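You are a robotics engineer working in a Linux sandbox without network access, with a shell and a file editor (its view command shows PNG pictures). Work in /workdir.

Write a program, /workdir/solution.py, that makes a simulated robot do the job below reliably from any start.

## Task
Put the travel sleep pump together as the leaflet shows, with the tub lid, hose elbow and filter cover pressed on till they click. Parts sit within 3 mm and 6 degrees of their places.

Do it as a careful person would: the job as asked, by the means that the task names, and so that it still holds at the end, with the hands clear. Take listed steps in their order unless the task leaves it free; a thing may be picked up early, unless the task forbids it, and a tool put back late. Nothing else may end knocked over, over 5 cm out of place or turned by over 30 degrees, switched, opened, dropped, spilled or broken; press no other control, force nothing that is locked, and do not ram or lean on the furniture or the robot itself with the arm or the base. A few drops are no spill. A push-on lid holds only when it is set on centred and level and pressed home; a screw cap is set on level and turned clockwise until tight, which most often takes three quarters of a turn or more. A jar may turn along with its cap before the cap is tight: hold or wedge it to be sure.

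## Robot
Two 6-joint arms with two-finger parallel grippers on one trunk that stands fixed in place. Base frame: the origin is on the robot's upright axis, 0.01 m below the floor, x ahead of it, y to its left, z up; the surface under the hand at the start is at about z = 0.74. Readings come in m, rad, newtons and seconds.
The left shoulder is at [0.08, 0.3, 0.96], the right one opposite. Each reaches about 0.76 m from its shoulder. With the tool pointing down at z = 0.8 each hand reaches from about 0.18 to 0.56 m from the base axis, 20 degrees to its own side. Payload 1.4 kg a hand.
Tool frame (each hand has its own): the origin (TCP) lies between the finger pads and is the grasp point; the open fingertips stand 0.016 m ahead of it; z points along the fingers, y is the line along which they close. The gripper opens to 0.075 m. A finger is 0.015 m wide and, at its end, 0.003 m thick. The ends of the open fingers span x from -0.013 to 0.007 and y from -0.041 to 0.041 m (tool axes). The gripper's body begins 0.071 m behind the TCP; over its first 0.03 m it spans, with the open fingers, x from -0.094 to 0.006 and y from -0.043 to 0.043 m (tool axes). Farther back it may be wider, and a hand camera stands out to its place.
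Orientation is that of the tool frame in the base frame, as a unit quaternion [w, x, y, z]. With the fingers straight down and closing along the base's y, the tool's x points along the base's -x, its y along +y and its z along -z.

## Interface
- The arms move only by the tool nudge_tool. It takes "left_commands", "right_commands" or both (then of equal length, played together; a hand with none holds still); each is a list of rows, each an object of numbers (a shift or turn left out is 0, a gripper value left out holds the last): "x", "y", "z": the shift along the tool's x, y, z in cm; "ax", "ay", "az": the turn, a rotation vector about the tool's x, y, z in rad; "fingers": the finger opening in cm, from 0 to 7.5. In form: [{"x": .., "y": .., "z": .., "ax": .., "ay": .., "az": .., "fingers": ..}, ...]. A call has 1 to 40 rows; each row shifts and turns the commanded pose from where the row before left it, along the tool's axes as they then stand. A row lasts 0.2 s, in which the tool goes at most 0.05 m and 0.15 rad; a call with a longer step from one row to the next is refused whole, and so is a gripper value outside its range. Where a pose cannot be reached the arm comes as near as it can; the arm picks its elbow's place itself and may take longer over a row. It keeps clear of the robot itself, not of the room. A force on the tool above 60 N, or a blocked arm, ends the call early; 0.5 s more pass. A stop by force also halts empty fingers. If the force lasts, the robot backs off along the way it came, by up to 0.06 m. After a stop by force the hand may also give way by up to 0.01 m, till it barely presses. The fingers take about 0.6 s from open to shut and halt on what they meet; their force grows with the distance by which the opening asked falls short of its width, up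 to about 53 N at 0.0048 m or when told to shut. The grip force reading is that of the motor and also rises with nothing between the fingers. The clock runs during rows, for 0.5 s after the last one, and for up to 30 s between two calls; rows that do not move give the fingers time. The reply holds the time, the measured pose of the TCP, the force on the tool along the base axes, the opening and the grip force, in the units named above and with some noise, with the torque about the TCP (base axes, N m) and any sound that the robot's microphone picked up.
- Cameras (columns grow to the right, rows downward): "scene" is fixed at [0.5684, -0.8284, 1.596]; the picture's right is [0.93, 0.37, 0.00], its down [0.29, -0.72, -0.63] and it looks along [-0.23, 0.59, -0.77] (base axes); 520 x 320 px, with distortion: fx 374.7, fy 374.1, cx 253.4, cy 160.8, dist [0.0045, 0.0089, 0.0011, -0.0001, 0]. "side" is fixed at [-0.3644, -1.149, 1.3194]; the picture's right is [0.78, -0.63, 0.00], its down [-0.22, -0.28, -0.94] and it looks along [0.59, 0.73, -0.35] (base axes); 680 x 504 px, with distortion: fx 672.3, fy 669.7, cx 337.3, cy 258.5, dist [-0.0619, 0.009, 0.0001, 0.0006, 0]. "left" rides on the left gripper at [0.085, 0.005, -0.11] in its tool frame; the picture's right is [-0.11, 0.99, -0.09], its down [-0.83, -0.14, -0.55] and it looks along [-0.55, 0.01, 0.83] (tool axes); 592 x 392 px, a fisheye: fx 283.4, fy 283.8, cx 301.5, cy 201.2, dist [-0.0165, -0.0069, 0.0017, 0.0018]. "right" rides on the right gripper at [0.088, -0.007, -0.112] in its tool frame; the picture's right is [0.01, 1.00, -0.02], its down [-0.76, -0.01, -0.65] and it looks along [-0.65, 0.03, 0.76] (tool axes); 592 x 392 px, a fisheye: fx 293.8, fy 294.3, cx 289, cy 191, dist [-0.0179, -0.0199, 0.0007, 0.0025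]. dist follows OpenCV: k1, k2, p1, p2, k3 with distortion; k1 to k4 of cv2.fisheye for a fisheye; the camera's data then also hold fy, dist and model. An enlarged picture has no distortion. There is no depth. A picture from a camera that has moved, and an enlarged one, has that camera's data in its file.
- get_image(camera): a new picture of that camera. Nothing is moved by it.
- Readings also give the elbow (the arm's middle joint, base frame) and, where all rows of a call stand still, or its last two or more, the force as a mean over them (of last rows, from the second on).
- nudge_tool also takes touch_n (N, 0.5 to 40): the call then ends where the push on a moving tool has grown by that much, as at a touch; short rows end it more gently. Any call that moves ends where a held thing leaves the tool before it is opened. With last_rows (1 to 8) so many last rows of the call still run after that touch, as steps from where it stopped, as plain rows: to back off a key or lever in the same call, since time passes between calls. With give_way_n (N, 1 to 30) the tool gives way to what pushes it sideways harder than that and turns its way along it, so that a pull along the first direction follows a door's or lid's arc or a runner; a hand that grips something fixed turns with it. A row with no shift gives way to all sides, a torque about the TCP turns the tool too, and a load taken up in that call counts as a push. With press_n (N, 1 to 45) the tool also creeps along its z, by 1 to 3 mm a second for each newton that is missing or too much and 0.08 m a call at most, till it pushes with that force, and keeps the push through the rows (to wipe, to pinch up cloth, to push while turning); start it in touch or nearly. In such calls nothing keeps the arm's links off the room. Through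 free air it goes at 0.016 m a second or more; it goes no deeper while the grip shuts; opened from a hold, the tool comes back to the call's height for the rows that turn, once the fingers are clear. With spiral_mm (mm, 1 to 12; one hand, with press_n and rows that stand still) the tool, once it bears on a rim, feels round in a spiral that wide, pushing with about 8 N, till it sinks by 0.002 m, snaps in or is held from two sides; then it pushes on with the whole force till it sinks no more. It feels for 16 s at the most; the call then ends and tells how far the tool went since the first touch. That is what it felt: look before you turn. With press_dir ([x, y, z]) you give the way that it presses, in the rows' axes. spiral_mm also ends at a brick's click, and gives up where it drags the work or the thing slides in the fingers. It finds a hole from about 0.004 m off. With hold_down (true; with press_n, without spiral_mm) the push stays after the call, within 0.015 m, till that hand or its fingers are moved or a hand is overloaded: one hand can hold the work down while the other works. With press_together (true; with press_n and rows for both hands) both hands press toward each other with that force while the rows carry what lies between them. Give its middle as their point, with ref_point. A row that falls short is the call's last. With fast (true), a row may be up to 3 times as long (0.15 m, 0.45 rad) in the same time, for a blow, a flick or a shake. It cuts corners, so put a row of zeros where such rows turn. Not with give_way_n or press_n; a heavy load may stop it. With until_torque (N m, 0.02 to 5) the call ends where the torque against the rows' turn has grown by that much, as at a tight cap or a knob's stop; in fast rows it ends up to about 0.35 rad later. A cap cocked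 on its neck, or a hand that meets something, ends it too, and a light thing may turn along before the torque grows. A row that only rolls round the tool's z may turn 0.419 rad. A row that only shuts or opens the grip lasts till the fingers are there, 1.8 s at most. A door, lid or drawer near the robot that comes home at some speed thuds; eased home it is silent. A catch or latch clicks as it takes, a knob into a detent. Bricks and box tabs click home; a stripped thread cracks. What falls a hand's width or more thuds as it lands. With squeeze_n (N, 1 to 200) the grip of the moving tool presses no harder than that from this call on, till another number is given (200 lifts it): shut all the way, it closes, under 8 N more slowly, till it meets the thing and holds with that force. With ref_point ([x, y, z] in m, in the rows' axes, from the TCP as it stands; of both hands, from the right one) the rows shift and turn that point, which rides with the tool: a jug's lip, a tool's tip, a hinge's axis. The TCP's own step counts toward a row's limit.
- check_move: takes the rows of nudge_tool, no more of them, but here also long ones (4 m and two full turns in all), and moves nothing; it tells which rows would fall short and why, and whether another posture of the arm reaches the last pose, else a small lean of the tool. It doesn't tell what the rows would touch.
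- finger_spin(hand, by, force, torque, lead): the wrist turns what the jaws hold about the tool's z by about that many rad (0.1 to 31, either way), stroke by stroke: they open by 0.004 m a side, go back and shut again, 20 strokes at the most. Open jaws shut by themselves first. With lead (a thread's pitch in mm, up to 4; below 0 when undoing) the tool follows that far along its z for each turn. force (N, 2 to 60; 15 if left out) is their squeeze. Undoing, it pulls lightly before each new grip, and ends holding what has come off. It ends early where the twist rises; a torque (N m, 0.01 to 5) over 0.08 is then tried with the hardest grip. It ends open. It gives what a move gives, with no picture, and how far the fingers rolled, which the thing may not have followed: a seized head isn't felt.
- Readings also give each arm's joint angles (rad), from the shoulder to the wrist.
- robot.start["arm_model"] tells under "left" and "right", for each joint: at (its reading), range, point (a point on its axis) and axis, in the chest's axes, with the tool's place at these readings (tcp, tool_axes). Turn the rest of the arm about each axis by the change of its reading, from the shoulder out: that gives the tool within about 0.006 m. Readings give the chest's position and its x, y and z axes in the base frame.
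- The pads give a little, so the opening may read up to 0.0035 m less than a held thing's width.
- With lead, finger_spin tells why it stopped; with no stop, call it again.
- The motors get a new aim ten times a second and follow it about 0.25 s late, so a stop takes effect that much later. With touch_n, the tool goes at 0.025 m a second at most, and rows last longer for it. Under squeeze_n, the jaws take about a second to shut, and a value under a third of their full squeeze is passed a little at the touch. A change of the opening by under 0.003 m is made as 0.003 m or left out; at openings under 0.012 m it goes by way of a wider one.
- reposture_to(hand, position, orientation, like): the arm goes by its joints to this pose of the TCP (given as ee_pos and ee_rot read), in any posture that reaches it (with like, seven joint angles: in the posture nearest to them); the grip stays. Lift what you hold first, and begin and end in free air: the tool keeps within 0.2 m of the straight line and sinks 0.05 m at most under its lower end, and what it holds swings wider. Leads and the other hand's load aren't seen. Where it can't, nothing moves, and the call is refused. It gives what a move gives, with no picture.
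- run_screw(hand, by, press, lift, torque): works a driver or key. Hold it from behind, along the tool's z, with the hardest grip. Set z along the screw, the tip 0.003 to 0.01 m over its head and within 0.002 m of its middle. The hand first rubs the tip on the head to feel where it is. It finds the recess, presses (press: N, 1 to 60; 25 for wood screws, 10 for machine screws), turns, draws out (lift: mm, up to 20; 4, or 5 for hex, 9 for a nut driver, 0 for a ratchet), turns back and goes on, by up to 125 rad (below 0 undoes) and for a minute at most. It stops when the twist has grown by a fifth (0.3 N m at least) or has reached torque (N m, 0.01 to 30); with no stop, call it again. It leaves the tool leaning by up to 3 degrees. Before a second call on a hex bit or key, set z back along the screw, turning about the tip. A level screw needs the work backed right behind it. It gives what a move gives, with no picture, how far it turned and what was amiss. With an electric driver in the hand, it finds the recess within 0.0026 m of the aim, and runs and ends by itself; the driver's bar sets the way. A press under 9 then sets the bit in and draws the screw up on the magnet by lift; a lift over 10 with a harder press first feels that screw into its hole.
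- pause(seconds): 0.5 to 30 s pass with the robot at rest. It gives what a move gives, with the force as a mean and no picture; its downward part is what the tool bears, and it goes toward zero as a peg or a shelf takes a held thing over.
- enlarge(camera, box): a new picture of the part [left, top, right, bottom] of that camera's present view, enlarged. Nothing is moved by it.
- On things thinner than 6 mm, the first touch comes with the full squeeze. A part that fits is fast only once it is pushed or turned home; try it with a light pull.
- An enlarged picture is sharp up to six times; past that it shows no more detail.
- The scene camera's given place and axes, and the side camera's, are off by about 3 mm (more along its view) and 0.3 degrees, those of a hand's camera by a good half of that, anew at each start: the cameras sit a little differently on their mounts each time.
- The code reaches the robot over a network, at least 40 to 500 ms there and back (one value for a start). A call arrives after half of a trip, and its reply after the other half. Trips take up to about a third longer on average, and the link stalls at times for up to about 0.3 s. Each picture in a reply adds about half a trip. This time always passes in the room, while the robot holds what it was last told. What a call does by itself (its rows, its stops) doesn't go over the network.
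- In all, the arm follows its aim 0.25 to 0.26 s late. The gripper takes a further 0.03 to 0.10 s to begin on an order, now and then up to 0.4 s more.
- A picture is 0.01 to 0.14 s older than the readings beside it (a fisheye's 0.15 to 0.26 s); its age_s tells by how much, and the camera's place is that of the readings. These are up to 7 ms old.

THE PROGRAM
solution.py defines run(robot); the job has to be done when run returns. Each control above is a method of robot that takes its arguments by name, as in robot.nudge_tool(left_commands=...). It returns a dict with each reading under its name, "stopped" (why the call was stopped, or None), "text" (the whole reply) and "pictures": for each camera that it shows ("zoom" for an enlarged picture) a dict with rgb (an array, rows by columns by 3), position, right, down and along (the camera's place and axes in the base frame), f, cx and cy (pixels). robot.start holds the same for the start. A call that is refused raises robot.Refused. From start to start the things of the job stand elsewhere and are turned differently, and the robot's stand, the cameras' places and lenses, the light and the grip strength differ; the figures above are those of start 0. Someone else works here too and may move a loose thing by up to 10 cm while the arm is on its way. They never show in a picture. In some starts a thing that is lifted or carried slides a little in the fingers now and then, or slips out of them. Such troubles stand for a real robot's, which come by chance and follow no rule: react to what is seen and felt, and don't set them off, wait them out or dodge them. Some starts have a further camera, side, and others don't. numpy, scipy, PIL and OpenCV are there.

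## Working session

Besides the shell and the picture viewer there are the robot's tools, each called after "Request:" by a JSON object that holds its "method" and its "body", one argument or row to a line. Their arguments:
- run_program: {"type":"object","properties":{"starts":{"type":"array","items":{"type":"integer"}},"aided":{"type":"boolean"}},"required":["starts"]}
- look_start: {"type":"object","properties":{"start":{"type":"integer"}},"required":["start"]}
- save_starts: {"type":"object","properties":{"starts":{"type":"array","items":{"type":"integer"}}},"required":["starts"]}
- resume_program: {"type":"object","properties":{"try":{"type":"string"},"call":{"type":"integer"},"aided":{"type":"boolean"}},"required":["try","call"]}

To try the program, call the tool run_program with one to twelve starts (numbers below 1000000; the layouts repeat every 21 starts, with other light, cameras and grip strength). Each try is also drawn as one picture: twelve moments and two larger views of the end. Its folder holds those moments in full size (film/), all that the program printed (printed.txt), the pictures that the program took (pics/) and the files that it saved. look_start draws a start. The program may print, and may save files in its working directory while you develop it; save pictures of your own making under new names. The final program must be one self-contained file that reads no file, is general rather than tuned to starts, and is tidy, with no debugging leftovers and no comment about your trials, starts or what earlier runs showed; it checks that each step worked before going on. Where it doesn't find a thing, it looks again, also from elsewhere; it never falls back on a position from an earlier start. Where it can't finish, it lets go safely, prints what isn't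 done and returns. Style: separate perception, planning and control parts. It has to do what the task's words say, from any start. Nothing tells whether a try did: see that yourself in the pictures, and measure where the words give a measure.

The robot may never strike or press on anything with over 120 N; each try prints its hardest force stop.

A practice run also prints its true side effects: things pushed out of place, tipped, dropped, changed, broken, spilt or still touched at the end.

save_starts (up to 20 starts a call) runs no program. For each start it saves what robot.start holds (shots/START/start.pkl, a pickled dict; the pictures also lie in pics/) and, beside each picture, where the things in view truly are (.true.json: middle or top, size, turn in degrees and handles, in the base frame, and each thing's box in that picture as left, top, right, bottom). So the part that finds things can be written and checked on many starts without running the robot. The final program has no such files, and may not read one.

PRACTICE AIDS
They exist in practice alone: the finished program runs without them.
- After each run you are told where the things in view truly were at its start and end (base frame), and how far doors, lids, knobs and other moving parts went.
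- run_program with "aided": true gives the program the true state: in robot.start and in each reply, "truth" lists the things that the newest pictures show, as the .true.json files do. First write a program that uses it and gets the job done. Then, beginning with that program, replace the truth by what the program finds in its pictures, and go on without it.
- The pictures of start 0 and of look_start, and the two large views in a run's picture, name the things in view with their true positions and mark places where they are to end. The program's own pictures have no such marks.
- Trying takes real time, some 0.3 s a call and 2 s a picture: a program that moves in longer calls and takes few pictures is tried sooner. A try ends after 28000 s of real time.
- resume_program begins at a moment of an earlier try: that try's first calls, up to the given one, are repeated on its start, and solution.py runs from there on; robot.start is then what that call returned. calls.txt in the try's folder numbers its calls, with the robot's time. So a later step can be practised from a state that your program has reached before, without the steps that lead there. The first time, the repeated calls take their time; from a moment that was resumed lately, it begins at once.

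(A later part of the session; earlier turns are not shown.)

```bash
cd /workdir && cat src/h_eyes.py src/i_search.py
```

```text
from g_world import *  # build: drop

NO_BLOCKS = np.zeros((0, 6, 4))
LEAST_SUPPORT = 0.5     # the share of a thing's contour that has to lie on edges for it to count as seen
LEAST_SHOWN = 0.2
MOST_SURPRISE = 40      # in squared standard deviations


class Eyes:
    """Takes pictures and lets the world learn from what they show."""

    def __init__(self, robot, world):
        self.robot, self.world = robot, world
        self.lenses = {camera: Picture(data) for camera, data in robot.start["pictures"].items()}
        self.casts = {camera: lens.colour_cast() for camera, lens in self.lenses.items()}

    def take(self, camera, box=None):
        if box is None:
            picture = Picture(self.robot.get_image(camera=camera)["pictures"][camera])
        else:
            picture = Picture(self.robot.enlarge(camera=camera, box=[float(side) for side in box])["pictures"]["zoom"])
        if camera in HANDS:
            arm = self.world.arms[camera]
            self.world.move_arm(arm, arm.kinematics.solve(picture.pose @ inverse(arm.mount)))
        picture.camera, picture.cast, picture.pose = camera, self.casts[camera], self.world.cameras[camera].pose()
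        picture.screens = np.vstack([arm.blocks() for arm in self.world.arms.values()])
        return picture

    def lens(self, camera):
        self.lenses[camera].pose = self.world.cameras[camera].pose()
        return self.lenses[camera]

    def close_up(self, camera, points, border):
        """An enlarged picture of these points with a border around them."""
        lens = self.lens(camera)
        pixels = np.clip(lens.project(points), 0, lens.size)
        low, high = pixels.min(axis=0), pixels.max(axis=0)
        border = border * lens.focal[0] / np.linalg.norm(points.mean(axis=0) - lens.pose[:3, 3])
        half = np.minimum(np.maximum((high - low) / 2 + border, lens.size / 12), (190, lens.size[1] / 2))
        middle = np.clip((low + high) / 2, half, lens.size - half)
        return self.take(camera, [*(middle - half), *(middle + half)])

    def blocks(self, without=None):
        """The bulk of all that may hide a thing."""
        return np.vstack([arm.blocks() for arm in self.world.arms.values()]
                         + [self.world.body(name).blocks() for name, thing in self.world.things.items()
                            if name != without])

    def share_in_view(self, camera, name):
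        return len(Contour(self.lens(camera), self.world.body(name), self.blocks(name), 100).points) / 100

    def _learn(self, fit, doubt, rates, eye, radius):
        """Hands a fit to the filter, unless it is too weak or too far from what was expected."""
        if fit.shown < LEAST_SHOWN or fit.support < LEAST_SUPPORT:
            return False
        information = fit.information + np.linalg.inv(spread(0.1, 1))
        motion = np.linalg.solve(information, (fit.information + np.linalg.inv(doubt)) @ fit.vector)
        sight = np.pad(fit.pivot - eye, (0, 3))
        noise = (np.linalg.inv(information) + np.outer(sight, sight) * (0.15 * MM / radius) ** 2
                 + spread(0.15 * MM + 0.0003 * np.linalg.norm(sight), 0.25 * MM / radius))
        if surprise(motion, self.world.doubt(rates) + noise) > MOST_SURPRISE:
            return False
        self.world.learn(rates, motion, noise)
        return True

    def measure(self, picture, name, doubt=None):
        """Fits a thing to a picture; tells whether it was seen where it should be."""
        picture.pose = self.world.cameras[picture.camera].pose()
        body, rates = self.world.body(name), self.world.seen_rates(name, picture.camera)
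        if doubt is None:
            doubt = 2 * self.world.doubt(rates) + spread(0.7 * MM, 0.5 * DEG)
        fit = Fit([(picture, body, self.blocks(name))], doubt)
        return self._learn(fit, doubt, rates, picture.pose[:3, 3], body.shape.radius)

    def look_at(self, name, cameras):
        """Measures a thing with those of the cameras that face it. Tells whether any saw it; None if none could."""
        seen = []
        for camera in cameras:
            if camera in self.lenses and self.share_in_view(camera, name) > LEAST_SHOWN:
                seen.append(self.measure(self.close_up(camera, self.world.body(name).points(), 20 * MM), name))
        return any(seen) if seen else None

    def find_own_fingers(self, hand):
        """Measures how the hand's camera truly sits, by where it sees the fingertips."""
        arm, camera = self.world.arms[hand], self.world.cameras[hand]
        shape = fingertip_shape(arm.opening)
        picture = self.close_up(hand, apply(arm.pose(), shape.points), 8 * MM)
        picture.pose = camera.pose()
        pivot = arm.pose()[:3, 3]
        rates = self.world.rates(arm, pivot) - self.world.rates(camera, pivot)
        doubt = 2 * self.world.doubt(rates)
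        fit = Fit([(picture, Body(shape, 1.0, arm.pose()), NO_BLOCKS)], doubt, pivot)
        return self._learn(fit, doubt, rates, picture.pose[:3, 3], shape.radius)
from h_eyes import *  # build: drop

DIRECTIONS = 8
MOVED = spread([0.08, 0.08, 0], [0, 0, 3 * DEG])    # what someone else may do to a thing


def colour_mask(picture, bounds):
    return cv2.inRange(picture.colours(), *np.array(bounds, float)) // 255


def edge_maps(picture, shape, tolerance):
    """For each direction, how much it looks as if an edge of the shape ran within `tolerance` pixels."""
    (along_x, along_y), floor = picture.slopes(0.5 * tolerance)
    xx, yy, xy = (np.einsum("ijk,ijk->ij", *pair) for pair in ((along_x, along_x), (along_y, along_y), (along_x, along_y)))
    power, angle = xx + yy, np.arctan2(2 * xy, xx - yy)
    strength = power / (power + 4 * (floor * shape.contrast) ** 2) * (power > 0.6 * cv2.dilate(power, None))
    disc = cv2.getStructuringElement(cv2.MORPH_ELLIPSE, (2 * round(0.7 * tolerance) + 1,) * 2)
    maps = np.dstack([cv2.dilate(strength * np.maximum(np.cos(angle - 2 * math.pi * step / DIRECTIONS), 0) ** 2, disc)
                      for step in range(DIRECTIONS)])
    maps = cv2.GaussianBlur(maps, (0, 0), 0.4 * tolerance)
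    clutter = cv2.GaussianBlur(maps.mean(axis=2), (0, 0), 2 * tolerance)[..., None]
    coloured = cv2.dilate(colour_mask(picture, shape.colour), disc, iterations=2)[..., None]
    return ((maps - 0.5 * clutter + 0.3) * (0.3 + 0.7 * coloured) * 190).clip(0, 255).astype(np.uint8)


def headings(shape, rotation, height, span=(0, 2 * math.pi)):
    """Poses over the origin in which a resting shape is tried."""
    count = math.ceil((span[1] - span[0]) * shape.radius / (2.4 * search_grain(shape)))
    return poses(height * UP, turns(2, np.linspace(*span, count, endpoint=False)) @ rotation)


def search_grain(shape):
    return max(2 * MM, shape.radius / 28)


def match_tile(picture, maps, bodies, centre, count):
    """For each body, how well its contour meets edges when it is shifted to each point of a square grid."""
    grain = search_grain(bodies[0].shape)
    contours = [Contour(picture, body.at(shifted(body.pose, centre)), NO_BLOCKS, 70, cropped=False) for body in bodies]
    cells = [np.round((contour.points - centre) / grain).astype(int) for contour in contours]
    low, high = np.vstack(cells).min(axis=0), np.vstack(cells).max(axis=0)
    z, x, y = np.mgrid[low[2]:high[2] + 1, low[0] - count:high[0] + count + 1, low[1] - count:high[1] + count + 1]
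    pixels = np.round(picture.project(np.stack([x, y, z], axis=-1) * grain + centre)).astype(int)
    columns, rows = np.moveaxis(np.clip(pixels, -1, picture.size), -1, 0)
    unseen = np.pad(maps, ((0, 1), (0, 1), (0, 0)), constant_values=80)
    windows = np.lib.stride_tricks.sliding_window_view(np.moveaxis(unseen[rows, columns], -1, 0).copy(),
                                                       (2 * count + 1,) * 2, axis=(2, 3))
    for contour, cell in zip(contours, cells):
        directions = np.round(np.arctan2(*contour.normals.T[::-1]) * DIRECTIONS / math.pi).astype(int) % DIRECTIONS
        x, y, z = (cell - low).T
        slimness = max(0.3 - np.linalg.eigvalsh(contour.normals.T @ contour.normals)[0] / len(cell), 0)
        yield windows[directions, z, x, y].sum(axis=0, dtype=np.uint16) / (190 * len(cell)) - slimness


def likely_places(picture, bodies, area, blocks, wanted):
    """The few level shifts of the bodies, into the area (two corners), that best meet the edges: (score, body)."""
    shape, eye = bodies[0].shape, picture.pose[:3, 3]
    grain, level = search_grain(shape), np.mean([body.pivot()[2] for body in bodies])
    distance = np.linalg.norm([*np.mean(area, axis=0), level] - eye)
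    maps = edge_maps(picture, shape, max(grain * picture.focal[0] / distance, 1))
    extent = np.ptp(area, axis=0)
    tiles = np.ceil(extent / (0.35 * distance)).astype(int)
    count = math.ceil((extent / tiles).max() / grain / 2)
    found = []
    for tile in np.ndindex(*tiles):
        centre = np.append(area[0] + extent * np.add(tile, 0.5) / tiles, 0)
        if unit(centre + level * UP - eye) @ picture.pose[:3, 2] > 0.35:
            for body, scores in zip(bodies, match_tile(picture, maps, bodies, centre, count)):
                peaks = np.argwhere(scores == cv2.dilate(scores, np.ones((9, 9))))
                found += [(scores[tuple(peak)], body.at(shifted(body.pose, centre + np.append(peak - count, 0) * grain)))
                          for peak in peaks[np.argsort(-scores[tuple(peaks.T)])[:2]]]
    places = []
    for score, body in sorted(found, key=lambda entry: -entry[0]):
        if len(places) == wanted or score < 0.5:
            break
        if (not any(alike(body, other) for _, other in places) and hidden(eye, body.points(), blocks).mean() < 0.6
                and np.mean(block_distances(blocks, body.points()) < 0) < 0.2):
            places.append((score, body))
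    return places


def alike(first, second):
    distance, angle = gap(first.pose, second.pose)
    return distance < 4 * search_grain(first.shape) and angle < 20 * DEG


def doubt_of_place(picture, body, tilt):
    """How far a body that was matched in one picture may be from the truth."""
    grain, sight = search_grain(body.shape), np.pad(body.pivot() - picture.pose[:3, 3], (0, 3))
    return spread(grain, [tilt, tilt, 1.5 * grain / body.shape.radius]) + np.outer(sight, sight) * 0.025 ** 2


def colour_share(picture, fit):
    """How much of a fitted contour has the shape's own colour beside it."""
    contour, mask = fit.evidence.contours[0], colour_mask(picture, fit.body.shape.colour)
    beside = contour.normals * np.maximum(1.5 * MM * contour.zoom, 2.5)[:, None]
    return cv2.remap(mask, np.float32([contour.pixels + beside, contour.pixels - beside]), None,
                     cv2.INTER_NEAREST).max(axis=0).mean()


def square(middle, half):
    return np.array([np.subtract(middle[:2], half), np.add(middle[:2], half)])


def level_points(area, height):
    """A grid over an area at one height."""
    return np.array([(x, y, height) for x, y in itertools.product(*np.linspace(*area, 7).T)])


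class View:
    """Pictures of a piece of the table from one place: one of the whole and one of each quarter."""

    def __init__(self, eyes, camera, area, quarters=True):
        areas, half = [area], np.ptp(area, axis=0) / 4
        if quarters:
            areas += [square(area.mean(axis=0) + half * corner, half) for corner in itertools.product((1, -1), (1, -1))]
        height = eyes.world.table_height() + 25 * MM
        self.shots = [(eyes.close_up(camera, level_points(piece, height), 30 * MM), piece) for piece in areas]

    def shots_for(self, shape):
        return self.shots[:1] if shape.radius > 0.1 else self.shots[1:]

    def pictures_of(self, body):
        def outside(shot):
            return np.max((shot[1] - body.pivot()[:2]) * [[1], [-1]])

        shot = min(self.shots_for(body.shape), key=outside)
        return [shot[0]] if outside(shot) < body.shape.radius / 2 else []


class Claim:
    """A guess at where a thing is, refined by one picture after another. Each that should show it has a vote."""

    CAMERA_DOUBT = spread(2.5 * MM, 0.4 * DEG)

    def __init__(self, name, body, doubt, pictures, blocks):
        self.name, self.body, self.pictures, self.votes = name, body, pictures, []
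        for picture in pictures:
            screens = np.vstack([blocks, picture.screens])
            if sum(self.votes) < 0 or len(Contour(picture, self.body, screens, 50).points) < 18:
                continue
            both = doubt + self.CAMERA_DOUBT
            fit = Fit([(picture, self.body, screens)], both, count=160)
            self.votes.append(fit.shown and min(fit.support - 0.5, 2 * fit.all_round) * math.sqrt(fit.shown)
                              - 0.5 * max(0.65 - colour_share(picture, fit), 0))
            if self.votes[-1] > 0:
                share = doubt @ np.linalg.inv(both)
                doubt = doubt - share @ (both - np.linalg.inv(fit.information + np.linalg.inv(both))) @ share.T
                self.body = self.body.moved(share @ fit.vector)

    def weight(self):
        """What the votes come to; one picture alone proves nothing."""
        return sum(self.votes) * (sum(vote > 0.03 for vote in self.votes) >= 2)


class Finder:
    """Finds things whose place is not known."""

    TABLE_HEIGHT = 0.74

    def __init__(self, world, eyes):
        self.world, self.eyes = world, eyes

    def _adopt_pump(self, picture, seen):
        """Brings the belief into line with the pump as it was seen; it may have been moved since it was seen last."""
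        world, noise = self.world, spread(1 * MM, 0.3 * DEG)
        for _ in range(2):
            body, eye = world.body(PUMP), world.cameras[picture.camera].pose()
            local = inverse(picture.pose) @ seen.pose
            target = body.at(eye @ pose(local[:3, 3] * body.scale / seen.scale, local[:3, :3]))
            motion = [*target.pivot() - body.pivot(), *turn_vector(target.pose[:3, :3] @ body.pose[:3, :3].T)]
            rates = world.seen_rates(PUMP, picture.camera)
            stayed, moved = (surprise(motion, world.doubt(rates) + noise + extra) for extra in (0, MOVED))
            if moved > MOST_SURPRISE:
                return False
            if stayed > moved + 12:
                world.loosen(PUMP, MOVED)
            world.learn(rates, motion, noise / 9, keep_doubt=True)
        return self.eyes.measure(picture, PUMP, spread(1.5 * MM, 0.7 * DEG))

    def _stances(self, name, any_face):
        """The poses over the origin in which a thing may rest."""
        shape, table = SHAPES[name], self.world.table_height()
        part = next((part for part in PARTS if part.name == name), None)
        if part is None:
            return headings(shape, np.eye(3), table, (-0.7, 0.7) if name == LEAFLET else (0, 2 * math.pi))
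        stances = []
        for rotation, height, steadiness in part.rests:
            if any_face or rotation[2, 2] > 0.9 or rotation[2, 2] > -0.5 and part.topples and steadiness > 0.35:
                repeats = np.sum(rotation[2] @ part.symmetries[:, :3, :3] @ rotation[2] > 0.9)
                stances += list(headings(shape, rotation, table + 9 * MM + height, (0, 2 * math.pi / repeats)))
        return stances

    def _claims(self, name, views, any_face, blocks):
        bodies = [Body(SHAPES[name], self.world.size_of(name), frame) for frame in self._stances(name, any_face)]
        places = [(score, body, picture, view) for view in views for picture, area in view.shots_for(SHAPES[name])
                  for score, body in likely_places(picture, bodies, area, np.vstack([blocks, picture.screens]), 4)]
        claims = []
        for _, body, picture, view in sorted(places, key=lambda place: -place[0])[:20]:
            if not any(claim.weight() > 0.5 and alike(claim.body, body) for claim in claims):
                doubt = doubt_of_place(picture, body, (0.5 if name in STANDING_FLAT else 5) * DEG)
                others = [each for other in views if other is not view for each in other.pictures_of(body)]
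                claims.append(Claim(name, body, doubt, [picture, *others], blocks))
        return claims

    def find(self, names, views, any_face=False):
        """Places one of these things, which look alike, where the views agree best; tells whether they do."""
        world = self.world
        blocks = np.vstack([world.body(name).blocks() for name in world.things])
        best = max((claim for name in names for claim in self._claims(name, views, any_face, blocks)),
                   key=Claim.weight, default=None)
        if best is None or best.weight() < 0.28:
            return False
        if best.name in BOARDS:
            best = max((Claim(name, Body(SHAPES[name], world.scale, best.body.pose @ level_pose((0, 0, 0), heading)),
                              spread(MM, 0.3 * DEG), best.pictures, blocks)
                        for name in names for heading in (0, math.pi)), key=Claim.weight)
        if best.name in STANDING_FLAT:
            world.put(best.name, level_pose((*best.body.pose[:2, 3], world.table_height()), heading_of(best.body.pose)),
                      spread([3 * MM, 3 * MM, MM], [0.1 * DEG, 0.1 * DEG, DEG]))
        else:
            world.put(best.name, best.body.pose, spread(3 * MM, 2 * DEG))
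        return True

    def find_pump(self, picture, area):
        """Finds the pump with a camera whose own pose may be far off, and so learns that pose."""
        world, shape = self.world, SHAPES[PUMP]
        known = PUMP in world.things
        table = world.table_height() if known else self.TABLE_HEIGHT
        span = heading_of(world.body(PUMP).pose) + np.array([-0.15, 0.2]) if known else (0, 2 * math.pi)
        frames = np.vstack([headings(shape, np.eye(3), table + share * (picture.pose[2, 3] - table), span)
                            for share in (-0.1, -0.05, 0, 0.05, 0.1)])
        blocks, tilt = self.eyes.blocks(PUMP), (3 if picture.camera in HANDS else 0.5) * DEG
        fits = [Fit([(picture, body, blocks)], doubt_of_place(picture, body, tilt))
                for _, body in likely_places(picture, [Body(shape, world.scale, frame) for frame in frames], area, blocks, 5)]
        fit = max((fit for fit in fits if fit.shown > 0.3 and fit.support > 0.6),
                  key=lambda fit: fit.support + 0.1 * fit.shown, default=None)
        if fit is None:
            return False
        if not known:
            world.put(PUMP, level_pose((*fit.body.pose[:2, 3], table), heading_of(fit.body.pose)),
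                      spread([0.1, 0.1, 0.015], [0.05 * DEG, 0.05 * DEG, 20 * DEG]))
        return self._adopt_pump(picture, fit.body)
```

```bash
cd /workdir && cat src/j_planner.py src/k_paths.py
```

```text
from i_search import *  # build: drop

# ======================================================================================
# Planning: grasps, viewpoints and paths that are in reach and touch nothing.
# ======================================================================================

HOVER = 45 * MM             # how far above a grasp the hand stops to look
ROOMY = 4.0                 # a clearance of this many allowances is as good as any


def wide_opening(width):
    return np.minimum(width + 20 * MM, WIDEST)


def loose_opening(width):
    return np.maximum(width + 6 * MM, 12.5 * MM)


class Obstacles:
    """All that one arm has to keep clear of."""

    def __init__(self, world, arm, without=(), with_other_arm=True):
        self.table, self.shoulder = world.table_height(), np.abs(arm.kinematics.foot)
        self.groups = []
        for name in world.things:
            if name not in without and name != world.held_by(arm):
                self.add(world.body(name))
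        for other in world.arms.values():
            if with_other_arm and other is not arm:
                self.add_arm(other, other.posture, 15 * MM)
        sides = [thing.pose()[1, 3] + side * (0.45 if name == PUMP else 0.16)
                 for name, thing in world.things.items() if not thing.parent for side in (1, -1)]
        world.free_sides = self.sides = min(*sides, *world.free_sides), max(*sides, *world.free_sides)

    def add(self, body):
        self._add_group(body.blocks(), apply(body.pose, body.shape.points * body.scale), 30 * MM)

    def add_arm(self, arm, posture, berth):
        self._add_group(arm.blocks(posture) + (0, 0, 0, berth), arm.skin(posture[None], WIDEST)[0], berth + 45 * MM)

    def _add_group(self, blocks, points, reach):
        self.groups.append((blocks.astype(np.float32), points.min(axis=0) - reach, points.max(axis=0) + reach))

    def distances(self, points):
        """How far points are from the nearest obstacle, at the least."""
        x, y, z = flat = np.ascontiguousarray(points.reshape(-1, 3).T, np.float32)
        beam, post = np.maximum(x - 0.16, z - 0.90), np.maximum(x - 0.06, np.abs(y) - 0.06)
        shoulders = np.maximum(np.hypot(x - self.shoulder[0], np.abs(y) - self.shoulder[1]), z - self.shoulder[2]) - 0.055
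        nearest = np.minimum.reduce([z - self.table, y - self.sides[0], self.sides[1] - y, beam, post, shoulders])
        for blocks, low, high in self.groups:
            near = np.flatnonzero((z < high[2]) & (y > low[1]) & (y < high[1]) & (x > low[0]) & (x < high[0]))
            nearest[near] = np.minimum(nearest[near], block_distances(blocks, flat[:, near].T))
        return nearest.reshape(points.shape[:-1])

    def clearance(self, arm, postures, openings, floor=0.0, extra=0.0):
        """For each posture, the least ratio of a skin point's distance to its allowance (below 1: too near)."""
        if not len(postures):
            return np.zeros(0)
        points, allowance = arm.skin(postures, openings), arm.bulk.allowance
        floors = np.where(allowance > 3 * MM, 0, floor)
        distances = np.minimum(self.distances(points), points[..., 2] - floors)
        distances[:, 0] = np.minimum(distances[:, 0], arm.room_to_itself(postures))
        return np.minimum((distances / (allowance + np.reshape(extra, (-1, 1)))).min(axis=1), ROOMY)


class Grasps:
    """Many ways to hold a part: poses of the tool in the part's frame, with a cost for a weak hold.

    If the part is held, the last of them is the present hold."""

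    def __init__(self, world, part, frames, random, count=50000):
        found = []
        for grip in part.grips:
            tools = self._sample(grip.half * world.scale, random, count // len(part.grips))
            place = pose(grip.at * world.scale, grip.axes)
            tools = tools[np.any([maybe_in_reach(arm, frame @ place @ tools)
                                  for arm in world.arms.values() for frame in frames], axis=0)]
            costs = grip.penalty + np.concatenate([self._weakness(batch, grip.half * world.scale, place)
                                                   for batch in np.array_split(tools, 1 + len(tools) // 200)])
            holds = np.isfinite(costs)
            found.append((place @ tools[holds], costs[holds], np.full(holds.sum(), grip.width * world.scale)))
        if world.holder(part.name):
            found.append(([inverse(world.things[part.name].anchor)], [0], [world.holder(part.name).opening + MM]))
        self.tools, self.costs, self.widths = (np.concatenate(column) for column in zip(*found))

    @staticmethod
    def _sample(half, random, count):
        """Tool poses that lay a point of the pads' middle line on a point of the patch."""
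        rotations = turns(1, random.uniform(0, 2 * math.pi, count)) @ turns(2, math.pi * random.integers(2, size=count))
        contacts = np.insert(random.uniform(-1, 1, (count, 2)) * half, 1, 0, axis=1)
        pads = np.array([0.5, 0, 16]) * MM + random.uniform(2.5 * MM, 12 * MM, (count, 1)) * (-0.2, 0, -1)
        return poses(contacts - (rotations @ pads[..., None])[..., 0], rotations)

    @staticmethod
    def _weakness(tools, halves, place):
        """A hold is weak where the pads cover little of the patch, or do so far from the part's axis."""
        grid = np.meshgrid(*(np.linspace(-half, half, 1 + int(half / (0.8 * MM))) for half in halves))
        patch = np.insert(np.reshape(grid, (2, -1)).T, 1, 0, axis=1)
        across, _, along = np.moveaxis(apply(inverse(tools).astype(np.float32), patch.astype(np.float32)), -1, 0) / MM
        covered = (along < 14) & (along > -10) & (across < 4.5) & (across > np.maximum(-11, along / 2 - 11))
        shares = covered / np.maximum(covered.sum(axis=1, keepdims=True), 1)
        centres = shares @ patch
        extent = np.sqrt(np.maximum(shares @ (patch ** 2).sum(axis=1) - (centres ** 2).sum(axis=1), 0))
        lever = np.linalg.norm(apply(place, centres)[:, :2], axis=1)
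        return np.where(extent > 0.5 * MM, 5 * MM / (extent + 0.5 * MM) + lever / (50 * MM), np.inf).astype(np.float32)


def maybe_in_reach(arm, tools):
    """A quick test that leaves the arm's errors out and is generous for it."""
    likely = tools[:, 2, 2] < 0.1
    likely[likely] = arm.kinematics.margin(arm.kinematics.solve(shifted(tools[likely], (-20 * MM, 0, 0)))) > -0.15
    return likely


def reach_costs(arm, tools, lift):
    """The cost of working at tool poses that must also be in reach when lifted."""
    costs = np.full(len(tools), np.inf)
    likely = np.flatnonzero(maybe_in_reach(arm, tools))
    margin = np.minimum(arm.solve(tools[likely])[1], arm.solve(shifted(tools[likely], lift * UP))[1])
    tilt = np.arccos(np.clip(-tools[likely, 2, 2], -1, 1))
    costs[likely] = np.where(margin > 0.05, 0.08 / np.maximum(margin, 0.05) + 0.5 * tilt ** 2, np.inf)
    return costs


class Station:
    """A pose at which a part is taken or left, with what each grasp costs there for each arm.

    The costs first tell only of reach; `check` adds what a grasp would come near."""

    def __init__(self, world, part, grasps, frame, seat=False, penalty=0.0):
        self.world, self.part, self.grasps, self.seat, self.penalty = world, part, grasps, seat, penalty
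        self.body = Body(part.shape, world.scale, frame)
        lift = part.lead + 20 * MM if seat else HOVER
        self.costs = np.float32([reach_costs(arm, frame @ grasps.tools, lift) for arm in world.arms.values()])
        self.checked = np.zeros(self.costs.shape, bool)
        self.shorts = np.zeros_like(self.costs)

    def check(self, hands, grasps):
        shares = np.array([0, 0.5, 1] if self.seat else [0])
        for hand, arm in enumerate(self.world.arms.values()):
            chosen = grasps[(hands == hand) & ~self.checked[hands, grasps]]
            if len(chosen):
                clearance = np.array([self._clearance(arm, chosen, share * self.part.short) for share in shares])
                costs = np.where(clearance >= 1, 1.2 / np.maximum(clearance, 1), np.inf) + 0.4 * shares[:, None]
                self.costs[hand, chosen] += costs.min(axis=0)
                self.shorts[hand, chosen] = shares[costs.argmin(axis=0)] * self.part.short
                self.checked[hand, chosen] = True

    def _clearance(self, arm, chosen, short):
        body = self.body.at(shifted(self.body.pose, short * UP))
        tools, widths = body.pose @ self.grasps.tools[chosen], self.grasps.widths[chosen]
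        others, everything = (Obstacles(self.world, arm, [self.part.name], with_other_arm=False) for _ in range(2))
        everything.add(body)
        lowest = apply(self.body.pose, self.body.shape.points * self.body.scale)[:, 2].min()
        floor = 0 if self.seat else lowest - 1.5 * MM
        others.table = everything.table = min(others.table, lowest - 1.5 * MM)
        opened = loose_opening(widths) if self.seat else wide_opening(widths)
        clearance = np.full(len(tools), ROOMY)
        for obstacles, openings, lift in ((everything, loose_opening(widths) + MM, 0), (others, widths, 0),
                                          (others, opened, 0), (everything, opened, 0),
                                          (everything, opened, 12 * MM), (everything, opened, 30 * MM)):
            left = np.flatnonzero(clearance >= 1)
            found = obstacles.clearance(arm, arm.solve(shifted(tools[left], lift * UP))[0], openings[left], floor)
            clearance[left] = np.minimum(clearance[left], found if obstacles is others else ROOMY * (found >= 1))
        return clearance


class Leg:
    """One carry of a part, from station to station, by the best grasp. It costs infinitely much if there is none."""

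    def __init__(self, start, end):
        self.start, self.end = start, end
        grasps = start.grasps
        while True:
            costs = self.bounds(start, end)
            hands, chosen = np.unravel_index(np.argsort(costs, axis=None)[:60], costs.shape)
            self.cost = costs[hands[0], chosen[0]]
            if np.isinf(self.cost) or (start.checked & end.checked)[hands[0], chosen[0]]:
                break
            for station in (end, start):
                open_ones = np.isfinite(start.costs[hands, chosen] + end.costs[hands, chosen])
                station.check(hands[open_ones], chosen[open_ones])
        self.arm = start.world.arms[HANDS[hands[0]]]
        self.grasp, self.width = grasps.tools[chosen[0]], grasps.widths[chosen[0]]
        self.short = float(end.shorts[hands[0], chosen[0]])

    @staticmethod
    def bounds(start, end):
        return start.costs + end.costs + start.grasps.costs + end.penalty


class Router:
    """Finds how to bring a part to its seat: in one carry, or by setting it down to take it anew."""

    SET_DOWN = 1.0      # what setting a part down costs beyond the two carries

    def __init__(self, world, part, random):
        self.world, self.part = world, part
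        self.grasps = Grasps(world, part, [world.body(part.name).pose, *world.seats(part)], random)
        self.seats = [Station(world, part, self.grasps, seat, seat=True) for seat in world.seats(part)]
        self.stops = []

    def legs(self):
        start = Station(self.world, self.part, self.grasps, self.world.body(self.part.name).pose)
        holder = self.world.holder(self.part.name)
        if holder:
            start.costs[:], start.checked[:] = np.inf, True
            start.costs[HANDS.index(holder.name), -1] = 0
        routes = [self._direct(start)]
        if self._cost(routes[0]) > 8:
            self.stops = [Station(self.world, self.part, self.grasps, frame, penalty=self.SET_DOWN + 0.15 / steadiness)
                          for frame, steadiness in table_poses(self.world, self.part)]
            routes.append(self._by_stop(start, self._direct, self._direct_bound))
        if np.isinf(min(map(self._cost, routes))):
            routes.append(self._by_stop(start, lambda stop: self._by_stop(stop, self._direct, self._direct_bound),
                                        lambda stop: 1 - stop.body.pose[2, 2], wanted=1))
        best = min(routes, key=self._cost)
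        return best if np.isfinite(self._cost(best)) else []

    @staticmethod
    def _cost(route):
        return sum(leg.cost for leg in route) if route else np.inf

    def _direct(self, start):
        return [min((Leg(start, seat) for seat in self.seats), key=lambda leg: leg.cost)]

    def _direct_bound(self, start):
        return min(Leg.bounds(start, seat).min() for seat in self.seats)

    def _by_stop(self, start, onward, onward_bound, wanted=6):
        untried, routes = list(self.stops), []
        while untried and len(routes) < wanted:
            bounds = [Leg.bounds(start, stop).min() + onward_bound(stop) for stop in untried]
            if np.isinf(min(bounds)):
                break
            first = Leg(start, untried.pop(np.argmin(bounds)))
            route = [first, *onward(first.end)] if np.isfinite(first.cost) else []
            if len(route) > 1 and np.isfinite(self._cost(route)):
                routes.append(route)
        return min(routes, key=self._cost, default=[])


def table_poses(world, part):
    """Poses in which a part can be set down on the bare table, and how steady each is."""
    pump = world.body(PUMP).pivot()
    spots = np.mgrid[max(0.26, pump[0] - 0.24):0.46:0.01, pump[1] - 0.42:pump[1] + 0.42:0.01].reshape(2, -1).T
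    blocks = np.vstack([world.body(name).blocks() for name in world.things if name != part.name])
    points = np.insert(spots, 2, world.table_height() + 5 * MM, axis=1)
    room = block_distances(blocks, points) - part.shape.radius
    spots, room = spots[room > 15 * MM], room[room > 15 * MM]
    if not len(spots):
        return []
    chosen = {np.argmin(np.linalg.norm(spots - wish, axis=1) - 1.5 * np.minimum(room, 60 * MM))
              for wish in ((0.3, 0), (0.36, 0.2), (0.36, -0.2))}
    found = []
    for index, (rotation, height, steadiness) in itertools.product(chosen, part.rests):
        if steadiness > 0.12 and rotation[2, 2] > -0.9 or rotation[2, 2] > 0.9:
            for heading in np.arange(0, 360, 30) * DEG:
                turned = turns(2, heading) @ rotation
                foot = spots[index] - (turned @ part.shape.middle)[:2]
                found.append((pose((*foot, world.table_height() + height * world.scale), turned), steadiness))
    return found
from j_planner import *  # build: drop


def raised(arm, posture, rise):
    """A posture with the tool that much higher, and drawn in if it has to be."""
    tool = arm.frames(posture)[0]
    inward = unit((arm.kinematics.foot - tool[:3, 3]) * (1, 1, 0))
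    for height, draw in itertools.product((rise, rise / 2), (0, 0.015, 0.03, 0.06, -0.03, -0.06)):
        lifted, margin = arm.solve(shifted(tool, height * UP + draw * inward))
        if margin > 0.02:
            return lifted
    return posture


def fill_in(postures, step):
    """Postures along straight lines in joint space, with no joint turning more than a step between them."""
    return np.vstack([np.linspace(first, second, 2 + int(np.abs((second - first) * (1, 1, 1, 0.6, 0.6, 0.4)).max() / step))
                      for first, second in zip(postures, postures[1:])])


def path_clearance(world, arm, obstacles, waypoints):
    """The least clearance along a path; more room is asked for the farther it is from its ends."""
    postures = fill_in(waypoints, 0.03)
    tools = arm.frames(postures)[0]
    from_ends = np.minimum(*(np.abs(postures - end).max(axis=1) for end in postures[[0, -1]]))
    extra = np.clip(0.06 * (from_ends - 0.05), 0, 15 * MM)
    clearance = obstacles.clearance(arm, postures, arm.opening, extra=extra)
    held = world.held_by(arm)
    if held:
        points = apply(tools @ world.things[held].anchor, SHAPES[held].points * world.scale)
        clearance = np.minimum(clearance, obstacles.distances(points).min(axis=1) / (3 * MM + extra))
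    return clearance[from_ends > 0.02].min(initial=ROOMY)


def plan_path(world, arm, goal, random):
    """Waypoints from the arm's posture to the goal, or None if no way is free."""
    obstacles = Obstacles(world, arm)
    start = arm.posture
    heights = [arm.frames(end)[0][2, 3] - world.table_height() for end in (start, goal)]

    def candidates():
        if np.abs(goal - start).max() < 0.4 or min(heights) > 0.15:
            yield [start, goal]
        for detours, level in itertools.product((0, 12), (0.13, 0.18, 0.24)):
            first, last = (raised(arm, end, max(level - height, 15 * MM)) for end, height in zip((start, goal), heights))
            if not detours:
                yield [start, first, last, goal]
            for _ in range(detours):
                middle = (first + last) / 2 + random.normal((0, -0.3, 0.1, 0, 0, 0), 0.25)
                if arm.kinematics.margin(middle) > 0.02:
                    yield [start, first, middle, last, goal]

    best = 0.5, None
    for waypoints in candidates():
        best = max(best, (path_clearance(world, arm, obstacles, waypoints), waypoints), key=lambda entry: entry[0])
        if best[0] >= 1:
            break
    return best[1]


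def plan_viewpoint(world, arm, points, distance, random, busy=(), unlike=()):
    """A posture from which the arm's camera sees the points, from about that distance.

    It stays clear of the other arm in each of the `busy` postures, and in the last of them it looks past
    that arm. `unlike` holds lines of sight from which the new one should differ."""
    count, centre = 6000, points.mean(axis=0)
    rotations = (turns(2, random.uniform(0, 2 * math.pi, count)) @ turns(1, random.uniform(0, 1.2, count))
                 @ turns(2, random.uniform(0, 2 * math.pi, count)) @ FINGERS_DOWN)
    ranges = distance * np.exp(random.uniform(-0.3, 0.8, count))
    sights = unit(random.uniform((-0.6, -0.6, 1), (0.6, -0.25, 1), (count, 3)))
    tools = poses(centre - (rotations @ apply(arm.mount, sights * ranges[:, None])[..., None])[..., 0], rotations)
    postures, margins = arm.solve(tools)
    eyes = (tools @ arm.mount)[:, :3, 3]
    costs = np.abs(np.log(ranges / distance)) + 0.12 * np.abs(postures - arm.posture).sum(axis=1)
    local = apply(inverse(tools @ arm.mount), points[::4])
    across, down = np.moveaxis(local[..., :2] / local[..., 2:], -1, 0)
    costs += 3 * np.mean((np.abs(across) > 1.2) | (down < -0.7) | (down > 0.05), axis=1)
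    costs += 4 * np.maximum(0.7 - unit(eyes - centre)[:, 2], 0)
    for sight in unlike:
        costs += 1.5 * (unit(centre - eyes) @ unit(sight)) ** 4
    safe = (margins > 0.08) & (tools[:, 2, 3] > world.table_height() + 0.13) & (tools[:, 0, 3] < 0.55)
    order = np.flatnonzero(safe)[np.argsort(costs[safe])]
    other = world.other(arm)
    obstacles = Obstacles(world, arm)
    for posture in busy:
        obstacles.add_arm(other, posture, 45 * MM)
    screens = np.vstack([other.blocks(busy[-1] if len(busy) else None), world.body(PUMP).blocks()])
    for batch in np.array_split(order, len(order) // 60 + 1):
        batch = batch[obstacles.clearance(arm, postures[batch], WIDEST, extra=15 * MM) >= 1]
        if len(batch):
            return postures[min(batch, key=lambda index: costs[index] + 2 * hidden(eyes[index], points, screens).mean())]
    return None


def tool_on_spot(rotations, spot):
    """Tool poses whose lowest fingertip corner lies on the spot."""
    corners = rotations @ TIP_CORNERS.T
    second = np.clip(0.5 + (corners[..., 2:, 0] - corners[..., 2:, 1]) / (2 * MM), 0, 1)
    return poses(spot - corners[..., 0] * (1 - second) - corners[..., 1] * second, rotations)


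def plan_push(world, name, spot, opening, random):
    """The arm and the turn of its tool for pushing down on a spot of a thing, or None."""
    count, options = 3000, []
    rotations = turns(2, random.uniform(0, 2 * math.pi, count)) @ turns(1, random.uniform(-1.1, 0.5, count)) @ FINGERS_DOWN
    tools = tool_on_spot(rotations, spot)
    for arm in world.arms.values():
        postures = arm.solve(tools)[0]
        wrist_levers = np.linalg.norm(arm.kinematics.levers(postures, TIP_CORNERS[1])[:, 3:, 2], axis=1)
        costs = reach_costs(arm, tools, 25 * MM) + wrist_levers / 0.1
        best = np.argsort(costs)[:150]
        clearance = np.minimum(Obstacles(world, arm, [name], False).clearance(arm, postures[best], opening), 3 * Obstacles(
            world, arm, [], False).clearance(arm, arm.solve(shifted(tools[best], 2 * MM * UP))[0], opening) - 1)
        costs = costs[best] + np.where(clearance >= 1, 1 / np.maximum(clearance, 1), np.inf)
        options.append((costs.min(), arm, rotations[best[costs.argmin()]]))
    cost, arm, rotation = min(options, key=lambda option: option[0])
    return (arm, rotation) if np.isfinite(cost) else None
```

```bash
cd /workdir && cat src/l_driver.py src/m_handling.py src/n_survey.py
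```

```text
from k_paths import *  # build: drop

# ======================================================================================
# Control: moving the arms, handling one part, and the job as a whole.
# ======================================================================================

STIFFNESS = np.array([350, 400, 330, 28, 28, 28])   # of the joints, N m / rad


class Mishap(Exception):
    """A step did not work; the job looks again and tries anew."""


class Driver:
    """Turns postures and true tool poses into rows, and keeps the world's readings up to date."""

    def __init__(self, robot, world, random):
        self.robot, self.world, self.random = robot, world, random
        self.aims = {arm: arm.read_tool(robot.start) for arm in world.arms.values()}
        self.reply = robot.start
        self.clicks = 0

    def _note(self, reply):
        self.reply = reply
        self.clicks += any(sound in reply["text"] for sound in ("click", "snap"))
        for arm in self.world.arms.values():
            self.world.move_arm(arm, arm.kinematics.solve(arm.read_tool(reply)))
            arm.opening = reply[arm.name + "_opening"]

    def _send(self, arm, rows, **options):
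        self._note(self.robot.nudge_tool(**{arm.name + "_commands": rows}, **options))
        reason = self.reply["stopped"] or ("out of reach" in self.reply["text"] and "a move fell short")
        if reason:
            for each in self.world.arms.values():
                self.rest(each)
            raise Mishap(reason)

    def rest(self, arm):
        """Aims the arm at where it is. Rows count from the aim, which a stop or a grip may shift unseen."""
        self.aims[arm] = arm.read_tool(self.reply)
        position, orientation, like = (list(self.reply[arm.name + key]) for key in ("_ee_pos", "_ee_rot", "_joint angles"))
        with contextlib.suppress(self.robot.Refused):
            self._note(self.robot.reposture_to(hand=arm.name, position=position, orientation=orientation, like=like))

    def force(self, arm):
        return np.array(self.reply[arm.name + "_wrist_force"])

    def follow(self, arm, postures, pace=1.0):
        """Goes from the present aim through the postures, easing off at both ends."""
        kinematics = arm.kinematics
        dense = fill_in([kinematics.solve(self.aims[arm]), *postures], 0.01)
        tools = kinematics.forward(dense)
        steps = inverse(tools[:-1]) @ tools[1:]
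        efforts = np.maximum(np.linalg.norm(steps[:, :3, 3], axis=1) / 0.03,
                             np.linalg.norm(turn_vector(steps[:, :3, :3]), axis=1) / 0.13) / pace
        progress = np.append(0, np.cumsum(efforts + 1e-9))
        count = math.ceil(progress[-1]) + (3 if progress[-1] > 1.5 else 0)
        speeds = np.minimum(np.minimum(np.arange(count), np.arange(count)[::-1]) + 1, 4)
        marks = np.cumsum(speeds) / speeds.sum() * progress[-1]
        rows = []
        for tool in kinematics.forward(np.column_stack([np.interp(marks, progress, joint) for joint in dense.T])):
            step = inverse(self.aims[arm]) @ tool
            numbers = [*step[:3, 3] * 100, *turn_vector(step[:3, :3])]
            rows.append(dict(zip(("x", "y", "z", "ax", "ay", "az"), map(float, numbers))))
            self.aims[arm] = tool
        rows.append({})
        for first in range(0, len(rows), 40):
            self._send(arm, rows[first:first + 40])

    def set_fingers(self, arm, opening, squeeze=None):
        options = {"squeeze_n": squeeze} if squeeze else {}
        self._send(arm, [{"fingers": float(min(opening, WIDEST) * 100)}, {}, {}], **options)

    @staticmethod
    def posture_for(arm, tool):
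        posture, margin = arm.solve(tool)
        if margin < -0.06 or np.any(posture != np.clip(posture, *arm.kinematics.limits.T)):
            raise Mishap("a pose is out of the %s arm's reach" % arm.name)
        return posture

    def travel(self, arm, posture):
        waypoints = plan_path(self.world, arm, posture, self.random)
        if waypoints is None:
            raise Mishap("no way is free for the %s arm" % arm.name)
        self.follow(arm, waypoints[1:], 0.8 if self.world.held_by(arm) else 1.0)

    def park(self, arm):
        if np.abs(arm.posture - arm.home).max() > 0.1:
            with contextlib.suppress(Mishap):
                self.travel(arm, arm.home)

    def move(self, arm, tool, pace=0.25):
        """A short straight move of the tool."""
        start = arm.pose()
        shares = np.linspace(0, 1, 2 + int(gap(start, tool)[0] / (15 * MM)))[1:]
        self.follow(arm, [self.posture_for(arm, blend(start, tool, share)) for share in shares], pace)

    def settle(self, arm, tool, tolerance=0.8 * MM, tries=5):
        """Moves through free air till the readings show the tool at the pose."""
        for attempt in range(tries):
            # The arm corrects itself only in calls that move, hence the slight rise and fall.
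            self.move(arm, shifted(tool, 0.15 * MM * (-1) ** attempt * UP))
            miss = (arm.pose()[:3, 3] - tool[:3, 3]) * (1, 1, 0.6)
            if np.linalg.norm(miss) < tolerance and gap(arm.pose(), tool)[1] < tolerance / (55 * MM):
                return
            if self.force(arm)[2] > 10:
                raise Mishap("the %s hand met something" % arm.name)

    def rise(self, arm, height):
        """Goes straight up, or as nearly so as the arm's reach allows."""
        self.follow(arm, [raised(arm, arm.posture, share * height) for share in (0.25, 0.5, 1)], 0.35)

    def push_down(self, arm, tool, force):
        """Bends the soft joints against what the fingertips rest on, so that they push straight down with that force."""
        posture = self.posture_for(arm, tool)
        bends = arm.kinematics.levers(posture, TIP_CORNERS[1]) @ (-force * UP) / STIFFNESS
        self.follow(arm, [np.clip(posture + bends, *arm.kinematics.limits.T)], 0.15)
from l_driver import *  # build: drop

NUDGED = spread([5 * MM, 5 * MM, 1.5 * MM], [1.5 * DEG, 1.5 * DEG, 5 * DEG])     # what may befall a loose thing
PUMP_NUDGED = spread([2 * MM, 2 * MM, 0], [0, 0, 1 * DEG])
SLIPPED = spread([2.5 * MM, 0.5 * MM, 2.5 * MM], [1.5 * DEG, 4 * DEG, 1.5 * DEG])  # and a held one, in tool axes
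LET_GO = spread([1.5 * MM, 1.5 * MM, 3 * MM], 2.5 * DEG)


class Handler:
    """Takes, carries, seats and presses single parts."""

    def __init__(self, world, eyes, driver, random):
        self.world, self.eyes, self.driver, self.random = world, eyes, driver, random

    def cameras(self, arm):
        return arm.name, self.world.other(arm).name, "scene"

    def confirm(self, name, doubt, cameras):
        """Makes sure that a thing still is where it was, give or take the doubt."""
        self.world.loosen(name, doubt)
        if self.eyes.look_at(name, cameras) is False:
            raise Mishap("the %s is not where it was" % name)

    def stand_by(self, arm, tools, body):
        """Gets the other arm out of the way of these tool poses, to where it can watch the body."""
        postures = [self.driver.posture_for(arm, tool) for tool in tools]
        above = [raised(arm, posture, 0.1) for posture in postures]
        busy = [*fill_in([arm.posture, *above], 0.4), *postures]
        sight = body.pivot() - (tools[-1] @ arm.mount)[:3, 3]
        viewpoint = plan_viewpoint(self.world, self.world.other(arm), apply(body.pose, body.shape.points * body.scale),
                                   0.3, self.random, busy, [sight])
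        if viewpoint is not None:
            self.driver.travel(self.world.other(arm), viewpoint)

    def pick(self, part, leg):
        arm, world, driver = leg.arm, self.world, self.driver

        def grasp(height):
            return shifted(world.body(part.name).pose @ leg.grasp, height * UP)

        self.stand_by(arm, [grasp(0), leg.end.body.pose @ leg.grasp], leg.end.body)
        driver.set_fingers(arm, WIDEST)
        driver.travel(arm, driver.posture_for(arm, grasp(HOVER)))
        for height in (HOVER / 2, 0):
            self.confirm(part.name, NUDGED if height else NUDGED / 9, (arm.name, "scene"))
            distance, angle = gap(world.body(part.name).pose, leg.start.body.pose)
            if distance > 6 * MM or angle > 7 * DEG:
                raise Mishap("the %s lies otherwise than was planned for" % part.name)
            if height:
                driver.set_fingers(arm, wide_opening(leg.width))
            driver.settle(arm, grasp(height + 4 * MM), 1.5 * MM)
        driver.settle(arm, grasp(0))
        if gap(arm.pose(), grasp(0))[0] > 3 * MM:
            raise Mishap("the fingers did not get to the %s" % part.name)
        driver.set_fingers(arm, 0, part.squeeze)
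        if not leg.width - 4 * MM < arm.opening < leg.width + 3 * MM:
            raise Mishap("the fingers closed to %.1f mm on the %s" % (arm.opening / MM, part.name))
        in_hand = inverse(arm.pose()) @ world.body(part.name).pose @ leg.grasp
        in_hand = pose(in_hand[:3, 3] * (1, 0, 1), turn(turn_vector(in_hand[:3, :3]) * (0, 1, 0))) @ inverse(leg.grasp)
        world.put(part.name, arm.pose() @ in_hand, SLIPPED / 9, arm)
        driver.rise(arm, HOVER)
        self.confirm(part.name, SLIPPED, (arm.name, "scene"))

    def place(self, part, leg):
        arm, world, driver = leg.arm, self.world, self.driver
        lead = part.lead * world.scale if leg.end.seat else 3 * MM

        def goal():
            return world.nearest_seat(part, leg.end.body.pose) if leg.end.seat else leg.end.body.pose

        def tool(height):
            return shifted(goal(), height * UP) @ inverse(world.things[part.name].anchor)

        def look(share):
            if leg.end.seat:
                self.confirm(PUMP, PUMP_NUDGED * share, self.cameras(arm))
            self.confirm(part.name, SLIPPED * share, self.cameras(arm))

        driver.travel(arm, driver.posture_for(arm, tool(lead + 20 * MM)))
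        look(1)
        for attempt in range(4):
            driver.settle(arm, tool(lead + 5 * MM), 1.2 * MM)
            look(0.3 if attempt else 0.05)
            driver.settle(arm, tool(lead + 2.5 * MM), 0.6 * MM)
            height = self.lower(part, arm, goal(), tool, leg.short - (0 if leg.end.seat else 6 * MM))
            if not leg.end.seat or height < max(leg.short + 1.5 * MM, lead - 5 * MM) or part.clicks and height < lead:
                break
            driver.move(arm, tool(lead + 5 * MM))
        else:
            raise Mishap("the %s does not go into its guides" % part.name)
        self.let_go(part, arm, leg.width, world.things[PUMP] if leg.end.seat else None)

    def lower(self, part, arm, goal, tool, bottom):
        """Lowers the held part step by step till it is down or bears on something; gives its height over the goal."""
        def height():
            return self.world.body(part.name).pose[2, 3] - goal[2, 3]

        aim = height()
        while height() > bottom + 0.3 * MM and height() - aim < 4 * MM:
            aim = max(aim - 3 * MM, min(bottom - 0.7 * MM, aim - 1 * MM))
            self.driver.move(arm, tool(aim), 0.08)
        return height()

    def let_go(self, part, arm, width, parent):
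        frame = self.world.body(part.name).pose
        self.driver.rest(arm)
        self.world.put(part.name, frame, LET_GO, parent)
        self.driver.set_fingers(arm, loose_opening(width))
        self.driver.rise(arm, HOVER)

    def push(self, part, spot, opening, force):
        """Pushes down on a spot of a seated part with the fingertips, till it clicks or the force is reached."""
        world, driver = self.world, self.driver

        def place():
            return apply(world.body(part.name).pose, spot * world.scale)

        plan = plan_push(world, part.name, place(), opening, self.random)
        if plan is None:
            raise Mishap("no hand can push on the %s" % part.name)
        arm, rotation = plan
        self.stand_by(arm, [tool_on_spot(rotation, place())], world.body(part.name))
        driver.set_fingers(arm, 50 * MM)
        driver.travel(arm, driver.posture_for(arm, tool_on_spot(rotation, place() + 25 * MM * UP)))
        self.confirm(PUMP, PUMP_NUDGED, (arm.name,))
        driver.set_fingers(arm, opening, 20)
        driver.settle(arm, tool_on_spot(rotation, place() + 3 * MM * UP), MM)
        clicks = driver.clicks
        asked = 0
        while driver.clicks == clicks and asked < 1.5 * force and driver.force(arm)[2] < force:
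            asked += min(force / 2, 6)
            driver.push_down(arm, tool_on_spot(rotation, place() - asked * 0.08 * MM * UP), asked)
        driver.move(arm, tool_on_spot(rotation, place() + 2 * MM * UP), 0.15)
        driver.rise(arm, 30 * MM)
        return driver.clicks > clicks
from m_handling import *  # build: drop

# Things that are easy to tell come first, since they may hide the others or look like them.
SEARCH_ORDER = [LEAFLET, "water tub", "tub seal", "tub lid", "filter cover", "coarse filter", "hose elbow",
                *BOARDS, "baffle", "pleated filter"]


class Survey:
    """Looks round till each thing has been seen in one place from two sides."""

    def __init__(self, world, eyes, driver, random):
        self.world, self.eyes, self.driver, self.random = world, eyes, driver, random
        self.finder = Finder(world, eyes)
        self.table = []

    def begin(self):
        for hand in HANDS:
            self.eyes.find_own_fingers(hand)
        self._find_pump()
        middle = self.world.body(PUMP).pivot()[1]
        self.table = [square((0.51, middle + side * 0.24), 0.24) for side in (1, -1)]
        seen = [self._sees_pump_again(hand) for hand in HANDS]
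        for arm, count in zip(self.world.arms.values(), seen):
            self._calibrate(arm, count)
        self.finder.find([LEAFLET], [View(self.eyes, camera, square((0.75, middle), (0.2, 0.3)), quarters=False)
                                     for camera in self.eyes.lenses])
        self.seek(SEARCH_ORDER, self.table)

    def _find_pump(self):
        area = square((0.48, 0), (0.22, 0.4))
        for swivel in (0, 0.3, 0.5):
            if swivel:
                for arm in self.world.arms.values():
                    self.driver.follow(arm, [arm.home + (-swivel * np.sign(arm.kinematics.foot[1]), -swivel, 0, 0, 0, 0)])
            for camera in ("scene", *HANDS, "side"):
                if camera in self.eyes.lenses and self._sees_pump(camera, area, Finder.TABLE_HEIGHT):
                    return
                self.world.forget(PUMP)
        raise Mishap("the pump is nowhere to be seen")

    def _sees_pump(self, camera, area, height):
        return self.finder.find_pump(self.eyes.close_up(camera, level_points(area, height + 0.04), 0.1), area)

    def _sees_pump_again(self, camera):
        pump = self.world.body(PUMP)
        return any(self._sees_pump(camera, square(pump.pivot(), reach), pump.pose[2, 3]) for reach in (0.07, 0.17))

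    def _calibrate(self, arm, seen):
        """Learns an arm's errors from how its camera sees the pump from several sides."""
        sights = []
        while seen < 4 and len(sights) < 7:
            self.view(arm, self.world.body(PUMP).points(), 0.3 if seen else 0.4, sights)
            seen += bool(seen and self.eyes.look_at(PUMP, [arm.name]) or self._sees_pump_again(arm.name))
        if not seen:
            raise Mishap("the %s hand's camera does not see the pump" % arm.name)
        self.driver.park(arm)

    def view(self, arm, points, distance, sights):
        """Brings a hand's camera to where it sees the points otherwise than along these lines of sight."""
        viewpoint = plan_viewpoint(self.world, arm, points, distance, self.random, unlike=sights)
        if viewpoint is not None:
            with contextlib.suppress(Mishap):
                self.driver.travel(arm, viewpoint)
        sights.append(points.mean(axis=0) - self.world.cameras[arm.name].pose()[:3, 3])

    def _onlooker(self, spot):
        """The empty hand that is best placed to look at a spot, with its fingers out of its camera's way."""
        arm = min(self.world.arms.values(),
                  key=lambda arm: abs(arm.kinematics.foot[1] - spot[1]) + bool(self.world.held_by(arm)))
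        if arm.opening < WIDEST - 5 * MM:
            self.driver.set_fingers(arm, WIDEST)
        return arm

    def _photograph(self, area, sights):
        """Views of an area from two places that are not among the sights yet, and at first from the scene camera."""
        views = [] if sights else [View(self.eyes, "scene", area)]
        middle, width = area.mean(axis=0), np.ptp(area, axis=0).max()
        arm = self._onlooker(middle)
        for _ in range(2):
            self.view(arm, level_points(square(middle, 0.38 * width), self.world.table_height()), 0.2 + width / 2, sights)
            views.append(View(self.eyes, arm.name, area))
        self.driver.park(arm)
        return views

    def seek(self, names, areas, rounds=3):
        """Finds those of the things that have no place; tells whether all the parts among them have one now."""
        latest, sights = [], [[] for _ in areas]
        for attempt in range(rounds):
            earlier, latest = latest, [view for area, taken in zip(areas, sights) for view in self._photograph(area, taken)]
            views = latest + earlier
            for name in names:
                missing = [each for each in (BOARDS if name in BOARDS else [name]) if each not in self.world.things]
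                if missing and not self.finder.find(missing, views) and name not in STANDING_FLAT:
                    self.finder.find(missing, views, any_face=True)
            if all(name in self.world.things or name in STANDING_FLAT and attempt for name in names):
                return True
        return False
```

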